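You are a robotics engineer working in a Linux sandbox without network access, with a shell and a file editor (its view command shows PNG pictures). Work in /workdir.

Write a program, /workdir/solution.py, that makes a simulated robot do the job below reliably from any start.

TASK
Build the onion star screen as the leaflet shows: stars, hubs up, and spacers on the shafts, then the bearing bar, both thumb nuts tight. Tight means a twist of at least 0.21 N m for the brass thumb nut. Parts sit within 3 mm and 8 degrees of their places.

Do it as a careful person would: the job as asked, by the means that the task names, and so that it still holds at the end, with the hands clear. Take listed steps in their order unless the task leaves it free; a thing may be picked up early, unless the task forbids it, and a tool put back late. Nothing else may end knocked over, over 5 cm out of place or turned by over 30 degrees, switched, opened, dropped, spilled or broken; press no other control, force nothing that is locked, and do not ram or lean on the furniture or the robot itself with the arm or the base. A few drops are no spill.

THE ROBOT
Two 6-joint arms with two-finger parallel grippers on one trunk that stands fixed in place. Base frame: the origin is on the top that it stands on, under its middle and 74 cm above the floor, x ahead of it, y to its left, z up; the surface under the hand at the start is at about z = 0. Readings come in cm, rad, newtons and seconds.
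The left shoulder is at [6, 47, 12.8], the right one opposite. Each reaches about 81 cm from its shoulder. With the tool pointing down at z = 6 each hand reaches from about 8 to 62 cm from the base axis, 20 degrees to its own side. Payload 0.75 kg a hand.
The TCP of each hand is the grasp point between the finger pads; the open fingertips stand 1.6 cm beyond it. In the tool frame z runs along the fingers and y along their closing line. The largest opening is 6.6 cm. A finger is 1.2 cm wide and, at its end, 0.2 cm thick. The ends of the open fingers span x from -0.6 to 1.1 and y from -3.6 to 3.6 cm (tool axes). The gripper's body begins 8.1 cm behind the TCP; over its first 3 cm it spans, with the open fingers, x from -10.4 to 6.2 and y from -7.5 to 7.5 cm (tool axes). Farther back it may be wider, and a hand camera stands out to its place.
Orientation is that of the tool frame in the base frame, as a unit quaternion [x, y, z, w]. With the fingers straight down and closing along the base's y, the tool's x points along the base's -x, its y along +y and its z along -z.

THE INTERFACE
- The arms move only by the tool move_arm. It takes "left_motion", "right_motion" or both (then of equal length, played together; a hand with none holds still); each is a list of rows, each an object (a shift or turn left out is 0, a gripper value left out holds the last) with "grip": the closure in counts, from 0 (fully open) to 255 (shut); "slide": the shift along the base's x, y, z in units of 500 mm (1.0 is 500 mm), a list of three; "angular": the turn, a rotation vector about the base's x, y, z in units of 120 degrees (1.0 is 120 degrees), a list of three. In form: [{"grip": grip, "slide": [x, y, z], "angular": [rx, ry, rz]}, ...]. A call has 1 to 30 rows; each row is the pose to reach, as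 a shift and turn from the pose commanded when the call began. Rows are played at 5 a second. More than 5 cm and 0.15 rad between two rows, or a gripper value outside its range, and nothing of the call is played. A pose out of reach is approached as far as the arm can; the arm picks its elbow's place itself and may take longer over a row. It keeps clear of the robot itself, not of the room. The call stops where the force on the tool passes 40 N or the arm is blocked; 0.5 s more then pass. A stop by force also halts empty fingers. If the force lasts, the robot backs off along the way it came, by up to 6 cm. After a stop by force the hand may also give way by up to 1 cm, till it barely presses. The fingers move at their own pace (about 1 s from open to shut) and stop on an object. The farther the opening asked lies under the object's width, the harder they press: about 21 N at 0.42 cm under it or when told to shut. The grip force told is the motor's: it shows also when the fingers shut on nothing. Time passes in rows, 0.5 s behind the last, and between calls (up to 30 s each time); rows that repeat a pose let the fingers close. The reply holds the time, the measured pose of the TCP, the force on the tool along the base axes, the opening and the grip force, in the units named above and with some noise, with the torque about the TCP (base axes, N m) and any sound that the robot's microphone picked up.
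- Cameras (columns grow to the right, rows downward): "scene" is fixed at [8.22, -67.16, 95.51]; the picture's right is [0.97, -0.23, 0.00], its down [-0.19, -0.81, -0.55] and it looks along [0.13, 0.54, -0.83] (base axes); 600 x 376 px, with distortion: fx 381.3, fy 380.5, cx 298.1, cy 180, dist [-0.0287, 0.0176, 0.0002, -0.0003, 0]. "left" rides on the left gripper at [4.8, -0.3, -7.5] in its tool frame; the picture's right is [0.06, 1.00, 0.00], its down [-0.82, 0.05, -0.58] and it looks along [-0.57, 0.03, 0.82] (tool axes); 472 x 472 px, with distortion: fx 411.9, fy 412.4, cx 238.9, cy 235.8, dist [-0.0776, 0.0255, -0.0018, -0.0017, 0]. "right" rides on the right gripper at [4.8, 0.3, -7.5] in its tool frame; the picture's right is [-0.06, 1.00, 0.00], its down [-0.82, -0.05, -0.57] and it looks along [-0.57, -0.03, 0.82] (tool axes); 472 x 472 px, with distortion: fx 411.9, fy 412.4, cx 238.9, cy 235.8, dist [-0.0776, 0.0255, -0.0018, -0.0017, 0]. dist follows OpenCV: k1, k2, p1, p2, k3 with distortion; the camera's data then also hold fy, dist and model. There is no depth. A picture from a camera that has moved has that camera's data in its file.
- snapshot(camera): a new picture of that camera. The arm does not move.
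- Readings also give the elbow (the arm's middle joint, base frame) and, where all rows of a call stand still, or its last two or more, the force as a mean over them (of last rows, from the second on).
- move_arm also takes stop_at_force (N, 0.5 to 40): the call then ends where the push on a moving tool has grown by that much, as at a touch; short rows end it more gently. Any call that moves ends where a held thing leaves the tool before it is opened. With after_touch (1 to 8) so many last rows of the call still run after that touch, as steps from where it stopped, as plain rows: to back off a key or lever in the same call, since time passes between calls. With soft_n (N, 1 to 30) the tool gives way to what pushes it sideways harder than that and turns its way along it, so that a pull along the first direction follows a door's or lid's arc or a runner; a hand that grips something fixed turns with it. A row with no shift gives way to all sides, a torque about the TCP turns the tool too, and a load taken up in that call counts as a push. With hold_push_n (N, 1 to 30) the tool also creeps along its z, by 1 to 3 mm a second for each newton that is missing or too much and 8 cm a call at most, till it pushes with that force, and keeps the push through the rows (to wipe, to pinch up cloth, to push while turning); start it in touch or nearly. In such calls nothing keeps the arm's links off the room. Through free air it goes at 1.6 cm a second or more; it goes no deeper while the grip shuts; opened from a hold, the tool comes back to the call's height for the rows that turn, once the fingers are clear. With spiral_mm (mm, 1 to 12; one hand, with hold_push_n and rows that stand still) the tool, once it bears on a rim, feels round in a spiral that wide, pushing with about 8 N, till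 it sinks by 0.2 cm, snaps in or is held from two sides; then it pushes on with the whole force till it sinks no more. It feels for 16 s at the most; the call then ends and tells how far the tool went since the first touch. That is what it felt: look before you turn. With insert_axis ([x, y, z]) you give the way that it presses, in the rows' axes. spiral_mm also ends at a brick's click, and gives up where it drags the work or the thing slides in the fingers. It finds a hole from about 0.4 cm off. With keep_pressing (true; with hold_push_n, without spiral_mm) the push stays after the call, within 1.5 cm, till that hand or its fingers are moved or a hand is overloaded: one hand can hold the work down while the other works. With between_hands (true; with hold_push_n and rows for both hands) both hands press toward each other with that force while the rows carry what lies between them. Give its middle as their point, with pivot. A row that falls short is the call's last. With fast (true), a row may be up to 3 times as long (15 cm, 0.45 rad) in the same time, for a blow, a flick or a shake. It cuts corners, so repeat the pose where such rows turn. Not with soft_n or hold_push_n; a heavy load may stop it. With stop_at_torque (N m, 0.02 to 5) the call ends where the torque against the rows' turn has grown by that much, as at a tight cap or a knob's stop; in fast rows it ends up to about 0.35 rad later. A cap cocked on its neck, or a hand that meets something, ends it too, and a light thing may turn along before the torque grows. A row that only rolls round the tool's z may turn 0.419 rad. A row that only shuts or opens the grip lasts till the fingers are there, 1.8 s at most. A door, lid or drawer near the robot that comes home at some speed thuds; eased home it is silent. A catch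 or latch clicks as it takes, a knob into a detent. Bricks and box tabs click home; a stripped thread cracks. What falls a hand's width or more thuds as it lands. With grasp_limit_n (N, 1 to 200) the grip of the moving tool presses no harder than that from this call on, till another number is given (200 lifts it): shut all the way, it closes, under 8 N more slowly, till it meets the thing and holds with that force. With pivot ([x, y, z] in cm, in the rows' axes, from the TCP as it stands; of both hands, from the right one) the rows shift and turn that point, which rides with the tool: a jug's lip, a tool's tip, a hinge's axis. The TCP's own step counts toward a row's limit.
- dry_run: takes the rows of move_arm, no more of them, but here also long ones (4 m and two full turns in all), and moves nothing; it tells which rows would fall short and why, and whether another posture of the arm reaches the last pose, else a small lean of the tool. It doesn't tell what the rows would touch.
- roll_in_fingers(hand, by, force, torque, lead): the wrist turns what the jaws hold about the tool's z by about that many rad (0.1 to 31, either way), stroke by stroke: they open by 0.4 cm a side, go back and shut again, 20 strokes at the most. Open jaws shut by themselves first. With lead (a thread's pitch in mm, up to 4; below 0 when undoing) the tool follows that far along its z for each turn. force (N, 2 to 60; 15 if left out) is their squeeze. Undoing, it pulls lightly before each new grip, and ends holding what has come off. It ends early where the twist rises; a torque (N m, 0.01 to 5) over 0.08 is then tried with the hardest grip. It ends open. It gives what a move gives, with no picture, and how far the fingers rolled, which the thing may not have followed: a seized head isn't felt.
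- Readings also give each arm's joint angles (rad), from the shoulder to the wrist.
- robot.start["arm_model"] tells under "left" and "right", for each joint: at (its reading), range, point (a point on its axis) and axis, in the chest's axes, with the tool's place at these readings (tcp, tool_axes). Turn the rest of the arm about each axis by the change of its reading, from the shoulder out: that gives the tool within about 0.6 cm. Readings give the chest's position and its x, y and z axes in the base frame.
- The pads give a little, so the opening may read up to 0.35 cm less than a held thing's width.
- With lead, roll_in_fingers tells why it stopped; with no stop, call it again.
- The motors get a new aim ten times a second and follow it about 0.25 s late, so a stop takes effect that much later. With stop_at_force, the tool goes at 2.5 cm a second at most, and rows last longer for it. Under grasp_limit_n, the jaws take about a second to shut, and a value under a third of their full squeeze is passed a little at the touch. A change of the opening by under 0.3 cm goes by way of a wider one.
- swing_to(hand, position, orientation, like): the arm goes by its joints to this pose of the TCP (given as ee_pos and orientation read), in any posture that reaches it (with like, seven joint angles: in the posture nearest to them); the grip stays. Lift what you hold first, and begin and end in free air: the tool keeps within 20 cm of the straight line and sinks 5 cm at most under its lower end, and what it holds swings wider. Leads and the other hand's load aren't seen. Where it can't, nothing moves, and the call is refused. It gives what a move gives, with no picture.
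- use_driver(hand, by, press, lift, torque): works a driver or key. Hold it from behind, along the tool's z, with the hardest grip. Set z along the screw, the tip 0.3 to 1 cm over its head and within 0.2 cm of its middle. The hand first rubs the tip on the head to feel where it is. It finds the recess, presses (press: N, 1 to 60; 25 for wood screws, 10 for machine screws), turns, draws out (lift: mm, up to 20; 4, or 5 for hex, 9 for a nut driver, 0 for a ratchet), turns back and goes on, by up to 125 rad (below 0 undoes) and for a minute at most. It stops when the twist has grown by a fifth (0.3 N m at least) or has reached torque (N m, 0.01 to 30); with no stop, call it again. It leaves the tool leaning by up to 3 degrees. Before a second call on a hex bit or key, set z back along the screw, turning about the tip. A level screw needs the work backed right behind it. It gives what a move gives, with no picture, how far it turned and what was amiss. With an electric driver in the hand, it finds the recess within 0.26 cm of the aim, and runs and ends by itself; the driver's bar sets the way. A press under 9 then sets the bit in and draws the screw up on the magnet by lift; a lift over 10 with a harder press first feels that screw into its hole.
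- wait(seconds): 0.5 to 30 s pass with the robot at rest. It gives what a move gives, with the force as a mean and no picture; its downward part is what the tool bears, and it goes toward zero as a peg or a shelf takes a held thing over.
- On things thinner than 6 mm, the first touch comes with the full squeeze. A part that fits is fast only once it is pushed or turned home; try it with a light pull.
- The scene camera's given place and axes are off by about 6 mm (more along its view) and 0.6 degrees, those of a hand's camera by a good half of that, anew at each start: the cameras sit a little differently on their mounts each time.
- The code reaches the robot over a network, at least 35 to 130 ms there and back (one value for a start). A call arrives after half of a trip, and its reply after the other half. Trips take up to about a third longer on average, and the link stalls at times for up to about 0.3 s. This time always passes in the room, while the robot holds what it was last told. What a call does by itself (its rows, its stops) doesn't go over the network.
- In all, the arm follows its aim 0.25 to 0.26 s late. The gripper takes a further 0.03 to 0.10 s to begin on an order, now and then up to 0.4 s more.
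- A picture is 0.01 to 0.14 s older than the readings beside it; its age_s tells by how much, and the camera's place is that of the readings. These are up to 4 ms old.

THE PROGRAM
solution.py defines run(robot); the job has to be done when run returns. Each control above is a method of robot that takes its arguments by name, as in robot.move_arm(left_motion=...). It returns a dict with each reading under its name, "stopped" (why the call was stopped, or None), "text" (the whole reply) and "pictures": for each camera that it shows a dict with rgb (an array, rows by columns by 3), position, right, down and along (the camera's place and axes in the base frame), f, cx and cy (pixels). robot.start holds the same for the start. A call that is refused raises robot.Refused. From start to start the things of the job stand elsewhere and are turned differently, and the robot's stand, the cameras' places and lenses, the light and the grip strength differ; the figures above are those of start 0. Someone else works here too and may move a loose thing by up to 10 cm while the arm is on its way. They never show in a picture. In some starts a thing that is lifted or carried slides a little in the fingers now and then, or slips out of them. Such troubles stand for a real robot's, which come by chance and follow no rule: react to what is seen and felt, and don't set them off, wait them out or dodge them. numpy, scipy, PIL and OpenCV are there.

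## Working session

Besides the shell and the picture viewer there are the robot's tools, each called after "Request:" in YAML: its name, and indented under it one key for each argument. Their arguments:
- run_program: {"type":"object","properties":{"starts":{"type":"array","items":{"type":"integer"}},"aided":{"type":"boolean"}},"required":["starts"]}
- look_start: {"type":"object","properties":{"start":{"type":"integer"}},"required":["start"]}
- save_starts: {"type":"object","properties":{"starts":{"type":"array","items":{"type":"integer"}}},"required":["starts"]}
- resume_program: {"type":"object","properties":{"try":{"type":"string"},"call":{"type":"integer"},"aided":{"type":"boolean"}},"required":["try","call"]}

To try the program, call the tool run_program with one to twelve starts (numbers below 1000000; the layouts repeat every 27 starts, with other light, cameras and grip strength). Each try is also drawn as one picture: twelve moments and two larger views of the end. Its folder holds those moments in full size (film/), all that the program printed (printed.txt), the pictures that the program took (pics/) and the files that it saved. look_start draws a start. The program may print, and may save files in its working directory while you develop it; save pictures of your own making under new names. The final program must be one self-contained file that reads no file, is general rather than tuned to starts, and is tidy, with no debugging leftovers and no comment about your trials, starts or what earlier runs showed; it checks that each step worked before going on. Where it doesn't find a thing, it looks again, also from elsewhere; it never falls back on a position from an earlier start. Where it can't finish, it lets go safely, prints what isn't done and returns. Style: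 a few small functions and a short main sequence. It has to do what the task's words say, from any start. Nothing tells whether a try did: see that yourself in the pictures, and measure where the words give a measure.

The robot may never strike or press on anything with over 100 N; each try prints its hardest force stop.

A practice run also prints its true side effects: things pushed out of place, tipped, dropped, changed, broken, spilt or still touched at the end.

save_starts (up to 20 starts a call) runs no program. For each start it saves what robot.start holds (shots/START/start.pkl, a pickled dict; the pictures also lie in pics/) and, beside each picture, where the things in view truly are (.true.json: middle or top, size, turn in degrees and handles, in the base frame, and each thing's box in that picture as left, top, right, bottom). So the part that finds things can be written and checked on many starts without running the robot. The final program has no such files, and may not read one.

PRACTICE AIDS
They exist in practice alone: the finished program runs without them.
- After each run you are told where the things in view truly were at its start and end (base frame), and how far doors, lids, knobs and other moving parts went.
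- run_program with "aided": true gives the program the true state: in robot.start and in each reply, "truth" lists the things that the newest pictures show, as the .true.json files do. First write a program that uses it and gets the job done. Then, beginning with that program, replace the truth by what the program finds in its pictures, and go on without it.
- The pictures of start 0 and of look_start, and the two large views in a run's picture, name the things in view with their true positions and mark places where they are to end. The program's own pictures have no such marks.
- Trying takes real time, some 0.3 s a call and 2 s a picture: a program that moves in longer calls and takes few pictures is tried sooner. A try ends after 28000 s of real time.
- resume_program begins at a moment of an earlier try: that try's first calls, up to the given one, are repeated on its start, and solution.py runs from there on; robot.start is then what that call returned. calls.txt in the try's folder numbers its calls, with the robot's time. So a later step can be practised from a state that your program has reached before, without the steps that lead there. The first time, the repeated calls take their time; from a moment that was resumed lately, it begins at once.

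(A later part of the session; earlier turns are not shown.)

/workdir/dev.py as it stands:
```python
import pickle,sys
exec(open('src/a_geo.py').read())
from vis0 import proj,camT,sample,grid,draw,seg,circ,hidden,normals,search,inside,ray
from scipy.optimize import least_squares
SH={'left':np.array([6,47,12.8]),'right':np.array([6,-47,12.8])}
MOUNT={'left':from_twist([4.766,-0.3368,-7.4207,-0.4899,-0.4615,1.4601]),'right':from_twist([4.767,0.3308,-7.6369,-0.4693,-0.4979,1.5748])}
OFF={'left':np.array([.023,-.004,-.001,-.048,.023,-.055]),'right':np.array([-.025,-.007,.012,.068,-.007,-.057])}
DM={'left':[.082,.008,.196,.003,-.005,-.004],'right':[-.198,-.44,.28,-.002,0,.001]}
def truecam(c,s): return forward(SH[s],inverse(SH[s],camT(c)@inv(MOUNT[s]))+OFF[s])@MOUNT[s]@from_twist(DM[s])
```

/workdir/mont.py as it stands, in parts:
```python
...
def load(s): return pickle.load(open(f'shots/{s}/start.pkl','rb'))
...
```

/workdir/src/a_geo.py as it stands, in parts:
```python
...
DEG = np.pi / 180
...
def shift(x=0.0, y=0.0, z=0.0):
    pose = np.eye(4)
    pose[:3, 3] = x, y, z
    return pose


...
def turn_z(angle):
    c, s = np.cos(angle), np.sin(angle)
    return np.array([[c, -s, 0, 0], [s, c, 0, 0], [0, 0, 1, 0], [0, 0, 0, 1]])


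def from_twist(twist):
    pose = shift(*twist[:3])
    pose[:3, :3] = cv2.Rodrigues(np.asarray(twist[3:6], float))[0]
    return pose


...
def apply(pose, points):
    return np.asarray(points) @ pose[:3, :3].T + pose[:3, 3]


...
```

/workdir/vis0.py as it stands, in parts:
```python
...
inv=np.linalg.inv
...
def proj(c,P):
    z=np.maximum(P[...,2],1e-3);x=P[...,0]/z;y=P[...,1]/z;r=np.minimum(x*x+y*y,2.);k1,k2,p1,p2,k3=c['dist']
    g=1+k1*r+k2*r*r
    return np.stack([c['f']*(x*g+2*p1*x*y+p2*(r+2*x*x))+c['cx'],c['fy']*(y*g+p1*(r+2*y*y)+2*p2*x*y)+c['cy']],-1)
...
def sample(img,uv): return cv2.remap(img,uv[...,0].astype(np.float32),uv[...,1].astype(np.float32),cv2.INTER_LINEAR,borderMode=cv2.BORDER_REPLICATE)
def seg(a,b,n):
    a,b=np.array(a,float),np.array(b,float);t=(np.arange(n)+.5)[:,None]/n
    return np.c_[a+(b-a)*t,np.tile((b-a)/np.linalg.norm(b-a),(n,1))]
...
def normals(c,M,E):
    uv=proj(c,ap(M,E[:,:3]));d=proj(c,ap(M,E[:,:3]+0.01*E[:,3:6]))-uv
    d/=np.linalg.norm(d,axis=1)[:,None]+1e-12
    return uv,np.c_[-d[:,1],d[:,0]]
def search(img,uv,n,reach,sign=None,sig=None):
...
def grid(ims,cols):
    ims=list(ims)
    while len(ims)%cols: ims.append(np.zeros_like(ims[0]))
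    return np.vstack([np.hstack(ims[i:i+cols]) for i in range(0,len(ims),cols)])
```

View /workdir/view/a.png

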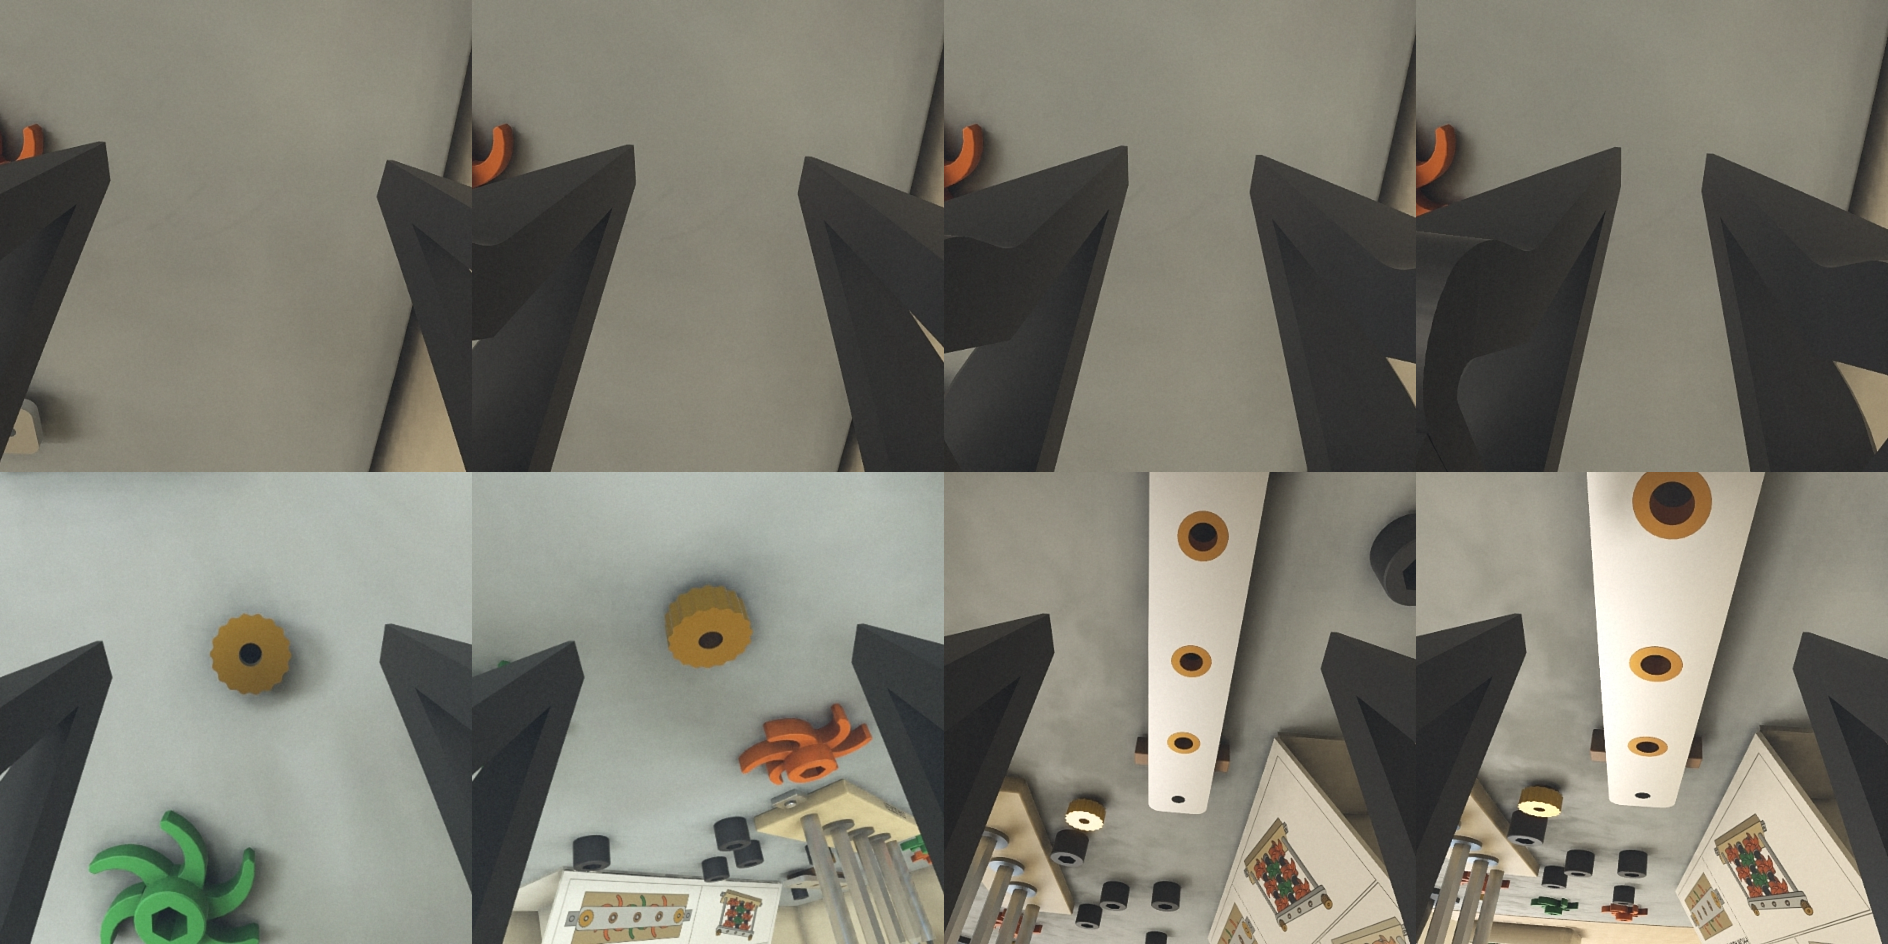

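View /workdir/view/b.png

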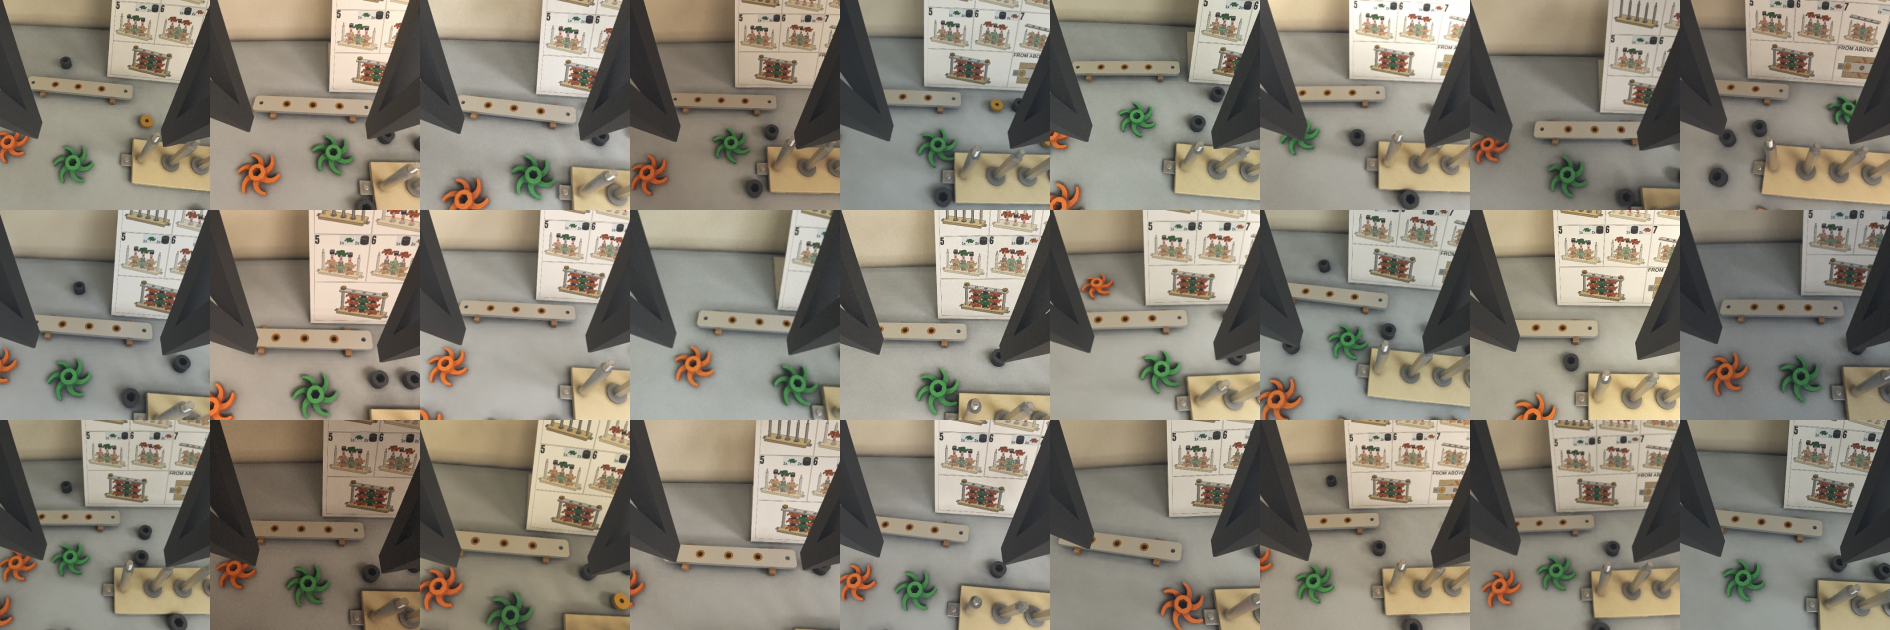

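```bash
cd /workdir; export OMP_NUM_THREADS=1; cat > geo6.py <<'E'
from dev import *
L=pickle.load(open('runs/006_start0/log.pkl','rb'))
def prep(c): return cv2.GaussianBlur(c['rgb'].astype(np.float32),(0,0),.7)
def finger(g,w):
    E=[]
    for s in(1,-1):
        P=lambda x,y,z:(x,s*(w/2+y),z)
        E+=[seg(P(g[0],g[1],1.4),P(g[2],g[3],-2.5),20),seg(P(-.4,g[4],g[5]),P(.5,g[4],g[5]),6),seg(P(g[6],g[7],1.3),P(g[8],g[9],-1),14)]
    return np.vstack(E)
g=np.array([-.6,0,-2.1,.2,0,1.6,.75,.3,1.6,1.1]);g0=g.copy()
V=[(l['cam'],l['side'],l['width'][l['side']],l['side']) for l in L if (l['tag']=='finger' and l['width']['left']>1) or l['tag'] in('pre','nut')]
for k in range(1,27):
    st=pickle.load(open(f'shots/{k}/start.pkl','rb'))
    for s in SH: V.append((st['pictures'][s],s,6.59,(k,s)))
M={v[3]:(np.array(DM[v[1]]) if v[3] in DM else np.zeros(6)) for v in V}
for reach in(30,20,10,5,3,2):
    O=[]
    for c,s,w,key in V:
        E=finger(g,w);uv,n=normals(c,inv(MOUNT[s]@from_twist(M[key])),E);d,st=search(prep(c),uv,n,reach);ok=(uv>3).all(1)&(uv<468).all(1)&(st>8);O.append((uv+n*d[:,None],n,ok))
    def r1(i,g,m):
        c,s,w,key=V[i];tg,n,ok=O[i];return ((proj(c,apply(inv(MOUNT[s]@from_twist(m)),finger(g,w)[:,:3]))-tg)*n).sum(1)[ok]
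    I=[i for i in range(len(V)) if V[i][3] in DM]
    r=least_squares(lambda x:np.concatenate([r1(i,x[:10],x[10:16] if V[i][1]=='left' else x[16:]) for i in I]+[(x[10:]-np.r_[DM['left'],DM['right']])*([10]*3+[1000]*3)*1 if 0 else (x[10:]-np.r_[DM['left'],DM['right']])*np.tile([10]*3+[1000]*3,2),(x[:10]-g0)]),np.r_[g,M['left'],M['right']],loss='cauchy',f_scale=reach/4)
    g,M['left'],M['right']=r.x[:10],r.x[10:16],r.x[16:];e=[]
    for i in range(len(I),len(V)):
        rr=least_squares(lambda m:np.r_[r1(i,g,m),m*([3]*3+[200]*3)],M[V[i][3]],loss='cauchy',f_scale=reach/4);M[V[i][3]]=rr.x;e.append(np.median(abs(rr.fun)))
print(g,M['left'],M['right'],np.median(abs(r.fun)),np.max(e))
for s in SH:
    X=np.array([m for k,m in M.items() if k[1]==s]);print(s,X.mean(0),X.std(0),abs(X).max(0))
ims=[]
S=[l for l in L if l['tag']=='star']
X,Y=np.meshgrid(np.arange(-4.7,4.7,.01),np.arange(4.7,-4.7,-.01))
for l,z in((S[0],1.1),(S[1],1.1)):
    c=l['cam'];im=sample(c['rgb'],proj(c,apply(inv(truecam(c,'right'))@shift(35,-45.3)@turn_z(-33*DEG),np.stack([X,Y,X*0+z],-1))))
    im[20::50,::3]=0;im[::3,20::50]=0;im[470]=im[:,470]=255;ims.append(im[...,::-1])
cv2.imwrite('view/a.png',grid(ims,2))
E
python3 geo6.py
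```

```text
[-0.192  0.007 -1.587  0.401 -0.007  1.652  0.942  0.337  1.404  1.364] [-0.131 -0.014  0.172  0.003  0.004 -0.006] [-0.114 -0.413  0.371 -0.002 -0.006  0.004] 0.15123961502067543 0.3920231989060422
left [ 0.017 -0.007 -0.053 -0.003  0.004 -0.003] [0.167 0.288 0.445 0.004 0.005 0.008] [0.412 0.76  1.169 0.01  0.012 0.031]
right [ 0.03  -0.213  0.124 -0.003 -0.003  0.   ] [0.215 0.197 0.355 0.003 0.003 0.003] [0.536 0.658 0.905 0.009 0.008 0.01 ]
```

View /workdir/view/a.png

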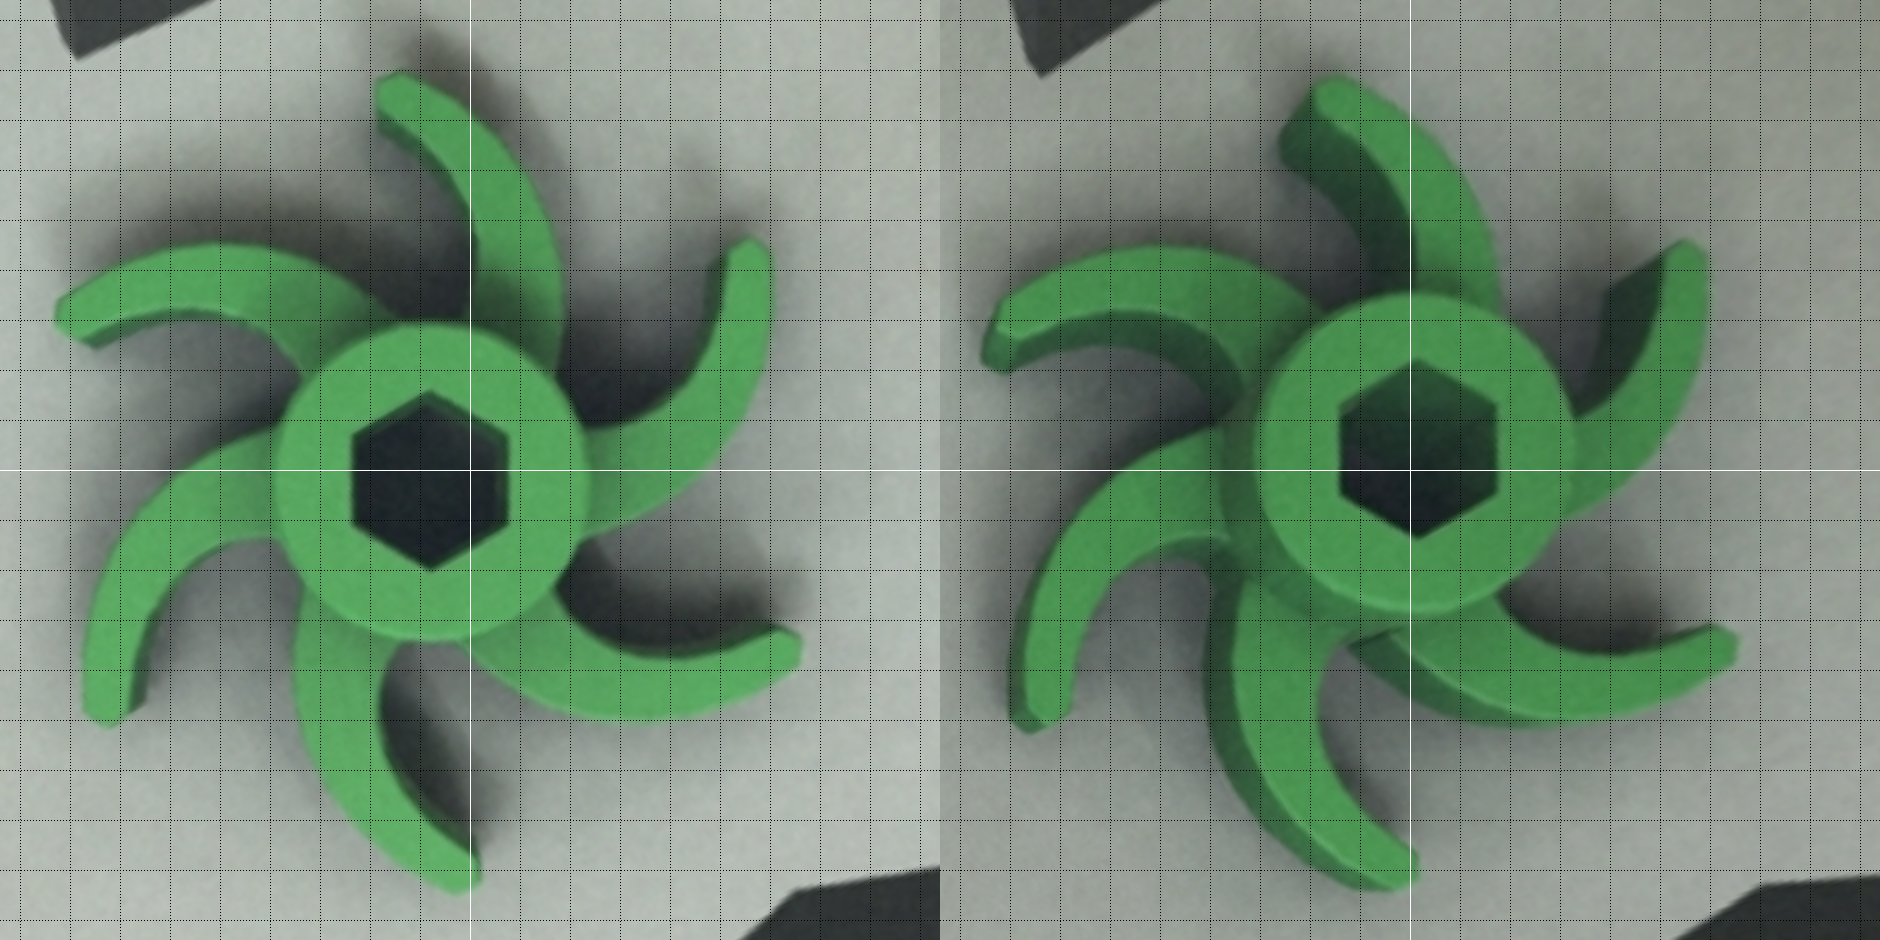

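```bash
cd /workdir && ls -la && cat src/a_geo.py && cat src/x_arm0.py
```

```text
total 176
drwxr-xr-x  8 agent agent  4096 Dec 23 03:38 .
drwxr-xr-x 22 root  root   4096 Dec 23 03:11 ..
-rw-r--r--  1 agent agent  1774 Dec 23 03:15 base.py
-rw-r--r--  1 agent agent  1280 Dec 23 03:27 cal1.py
-rw-r--r--  1 agent agent   692 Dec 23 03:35 dev.py
-rw-r--r--  1 agent agent  9082 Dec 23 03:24 geo1.pkl
-rw-r--r--  1 agent agent  1578 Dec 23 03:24 geo1.py
-rw-r--r--  1 agent agent 13818 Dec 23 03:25 geo2.pkl
-rw-r--r--  1 agent agent  4441 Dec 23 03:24 geo2.py
-rw-r--r--  1 agent agent   751 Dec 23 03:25 geo3.py
-rw-r--r--  1 agent agent 14197 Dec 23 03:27 geo4.pkl
-rw-r--r--  1 agent agent  3260 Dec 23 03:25 geo4.py
-rw-r--r--  1 agent agent 14197 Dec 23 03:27 geo5.pkl
-rw-r--r--  1 agent agent  3326 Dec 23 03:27 geo5.py
-rw-r--r--  1 agent agent  2383 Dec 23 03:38 geo6.py
-rw-r--r--  1 agent agent  1740 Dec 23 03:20 kin.py
-rw-r--r--  1 agent agent  3514 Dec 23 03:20 lib0.py
-rw-r--r--  1 agent agent   718 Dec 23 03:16 mg.py
-rw-r--r--  1 agent agent   492 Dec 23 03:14 mont.py
drwxr-xr-x  2 agent agent  4096 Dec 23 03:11 pics
-rw-r--r--  1 agent agent   438 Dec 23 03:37 pj.py
-rw-r--r--  1 agent agent   912 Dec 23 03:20 plot.py
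drwxr-xr-x  7 agent agent  4096 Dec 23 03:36 runs
drwxr-xr-x 29 agent agent  4096 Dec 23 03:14 shots
-rw-r--r--  1 agent agent  7507 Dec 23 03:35 solution.py
drwxr-xr-x  2 agent agent  4096 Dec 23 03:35 src
drwxr-xr-x  3 agent agent  4096 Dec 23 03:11 start0
-rw-r--r--  1 agent agent  1263 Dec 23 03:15 stats.py
drwxr-xr-x  2 agent agent  4096 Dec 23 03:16 view
-rw-r--r--  1 agent agent  3259 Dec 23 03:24 vis0.py
import itertools
from dataclasses import dataclass, field

import cv2
import numpy as np
from numpy.linalg import inv, norm
from scipy import ndimage
from scipy.spatial.transform import Rotation

# ---------------------------------------------------------------- poses (4 x 4, in cm and rad)

DEG = np.pi / 180
UP = np.array([0.0, 0.0, 1.0])


def shift(x=0.0, y=0.0, z=0.0):
    pose = np.eye(4)
    pose[:3, 3] = x, y, z
    return pose


def turn_x(angle):
    c, s = np.cos(angle), np.sin(angle)
    return np.array([[1, 0, 0, 0], [0, c, -s, 0], [0, s, c, 0], [0, 0, 0, 1]])


def turn_y(angle):
    c, s = np.cos(angle), np.sin(angle)
    return np.array([[c, 0, s, 0], [0, 1, 0, 0], [-s, 0, c, 0], [0, 0, 0, 1]])


def turn_z(angle):
    c, s = np.cos(angle), np.sin(angle)
    return np.array([[c, -s, 0, 0], [s, c, 0, 0], [0, 0, 1, 0], [0, 0, 0, 1]])


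def from_twist(twist):
    pose = shift(*twist[:3])
    pose[:3, :3] = cv2.Rodrigues(np.asarray(twist[3:6], float))[0]
    return pose


def to_twist(pose):
    return np.r_[pose[:3, 3], Rotation.from_matrix(pose[:3, :3]).as_rotvec()]


def apply(pose, points):
    return np.asarray(points) @ pose[:3, :3].T + pose[:3, 3]


def raised(pose, height):
    return shift(z=height) @ pose


def yaw_of(pose):
    return np.arctan2(-pose[0, 1], pose[1, 1])


def lean_of(pose):
    return np.arccos(np.clip(pose[2, 2], -1, 1))


def wrap(angle, period=2 * np.pi):
    return (angle + period / 2) % period - period / 2


def pointing(heading, tilt=0.0):
    """Tool turned to the heading, its fingers swung forward from straight down by the tilt."""
    return turn_z(heading) @ turn_y(np.pi - tilt)


# ---------------------------------------------------------------- kinematics

UPPER_ARM, FOREARM, HAND, CRANK = 30.585, 30.0, 19.97, 0.19596
LONGEST_REACH = 59.4
JOINT_LOW = np.array([-2.9, -1.7, 0.1, -2.0, 0.2, -2.95])
JOINT_HIGH = np.array([2.9, 1.18, 2.95, 2.0, 2.15, 2.95])
FRICTION_LAG = np.array([3.5, 11.0, 10.0, 3.0, 6.0, 4.5]) / 1000


def forward(shoulder, q):
    return (shift(*shoulder) @ turn_z(q[0]) @ turn_y(q[1] + CRANK) @ shift(z=UPPER_ARM)
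            @ turn_y(q[2] - CRANK) @ shift(z=FOREARM) @ turn_z(q[3]) @ turn_y(q[4])
            @ turn_z(q[5]) @ shift(z=HAND))


def wrist_of(shoulder, pose):
    return pose[:3, 3] - HAND * pose[:3, 2] - shoulder


def inverse(shoulder, pose):
    x, y, z = wrist_of(shoulder, pose)
    cosine = (x * x + y * y + z * z - UPPER_ARM ** 2 - FOREARM ** 2) / (2 * UPPER_ARM * FOREARM)
    bend = np.arccos(np.clip(cosine, -1, 0.96))
    waist = np.arctan2(y, x)
    upper = np.arctan2(np.hypot(x, y), z) - np.arctan2(FOREARM * np.sin(bend), UPPER_ARM + FOREARM * np.cos(bend))
    m = (turn_z(waist) @ turn_y(upper + bend)).T @ pose
    return np.array([waist, upper - CRANK, bend + CRANK, np.arctan2(m[1, 2], m[0, 2]),
                     lean_of(m), np.arctan2(m[2, 1], -m[2, 0])])

class Arm:
    def __init__(self, robot, side):
        self.robot, self.side = robot, side
        model = robot.start["arm_model"][side]
        self.shoulder = np.array(model["point"][1]) + [0, 0, 12.8]
        self.sign = np.sign(self.shoulder[1])
        self.offsets = np.zeros(6)
        self.note(robot.start)
        self.aim = self.reading
        self.way = np.zeros(6)
        self.goal = self.joints

    def note(self, reply):
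        self.reply = reply
        self.reading = shift(*reply[self.side + "_ee_pos"])
        self.reading[:3, :3] = Rotation.from_quat(reply[self.side + "_orientation"]).as_matrix()
        self.width = reply[self.side + "_width"]
        self.force = np.array(reply[self.side + "_contact_force"])

    @property
    def joints(self):
        return inverse(self.shoulder, self.reading) + self.offsets

    @property
    def pose(self):
        return forward(self.shoulder, self.joints)

    def play(self, path, opening=None, free=True, **options):
        for first in range(0, len(path), 20):
            rows, start = [], self.aim
            for q in path[first:first + 20]:
                self.way = np.clip(self.way + (q - self.goal) / 0.0005, -1, 1)
                self.goal = q
                self.aim = forward(self.shoulder, q - self.offsets + FRICTION_LAG * self.way)
                rows.append({"slide": list((self.aim - start)[:3, 3] / 50),
                             "angular": list(to_twist(self.aim @ inv(start))[3:] / (120 * DEG))})
                if opening is not None:
                    rows[-1]["grip"] = round(255 * (1 - min(opening / 6.6, 1)))
            self.note(self.robot.move_arm(**{self.side + "_motion": rows}, **options))
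            if self.reply["stopped"]:
                print('STOP', self.reply['stopped'])
                break
        if free or self.reply["stopped"]:
            self.goal = self.joints
            self.aim = forward(self.shoulder, self.goal - self.offsets + FRICTION_LAG * self.way)
        return not self.reply["stopped"]

    def line(self, pose, step=3.5):
        start, end = self.goal, inverse(self.shoulder, pose)
        origin = forward(self.shoulder, start)[:3, 3]
        count = max(1, int(np.ceil(norm(pose[:3, 3] - origin) / step)))
        while True:
            poses = []
            for t in np.linspace(0, 1, count + 1):
                between = forward(self.shoulder, start + t * (end - start))
                between[:3, 3] = origin + t * (pose[:3, 3] - origin)
                poses.append(between)
            worst = max(norm(to_twist(inv(a) @ b)[3:]) for a, b in zip(poses, poses[1:]))
            if worst < 0.09:
                return [inverse(self.shoulder, p) for p in poses[1:]]
            count = int(count * worst / 0.09) + 1

    def move(self, pose, step=3.5, **options):
        path = self.line(pose, step)
        return self.play(path + path[-1:], **options)

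    def settle(self, pose, tolerance=0.04):
        q = inverse(self.shoulder, pose)
        way = np.where(inverse(self.shoulder, raised(pose, -1)) - q < -1e-4, -1, 1)
        for _ in range(5):
            self.play([q - 0.006 * way] * 2 + [q] * 2)
            print('   settle', (self.pose - pose)[:3, 3].round(2), ((self.joints-q)*1000).round())
            if norm((self.pose - pose)[:3, 3] * [1, 1, 0.5]) < tolerance:
                break
```

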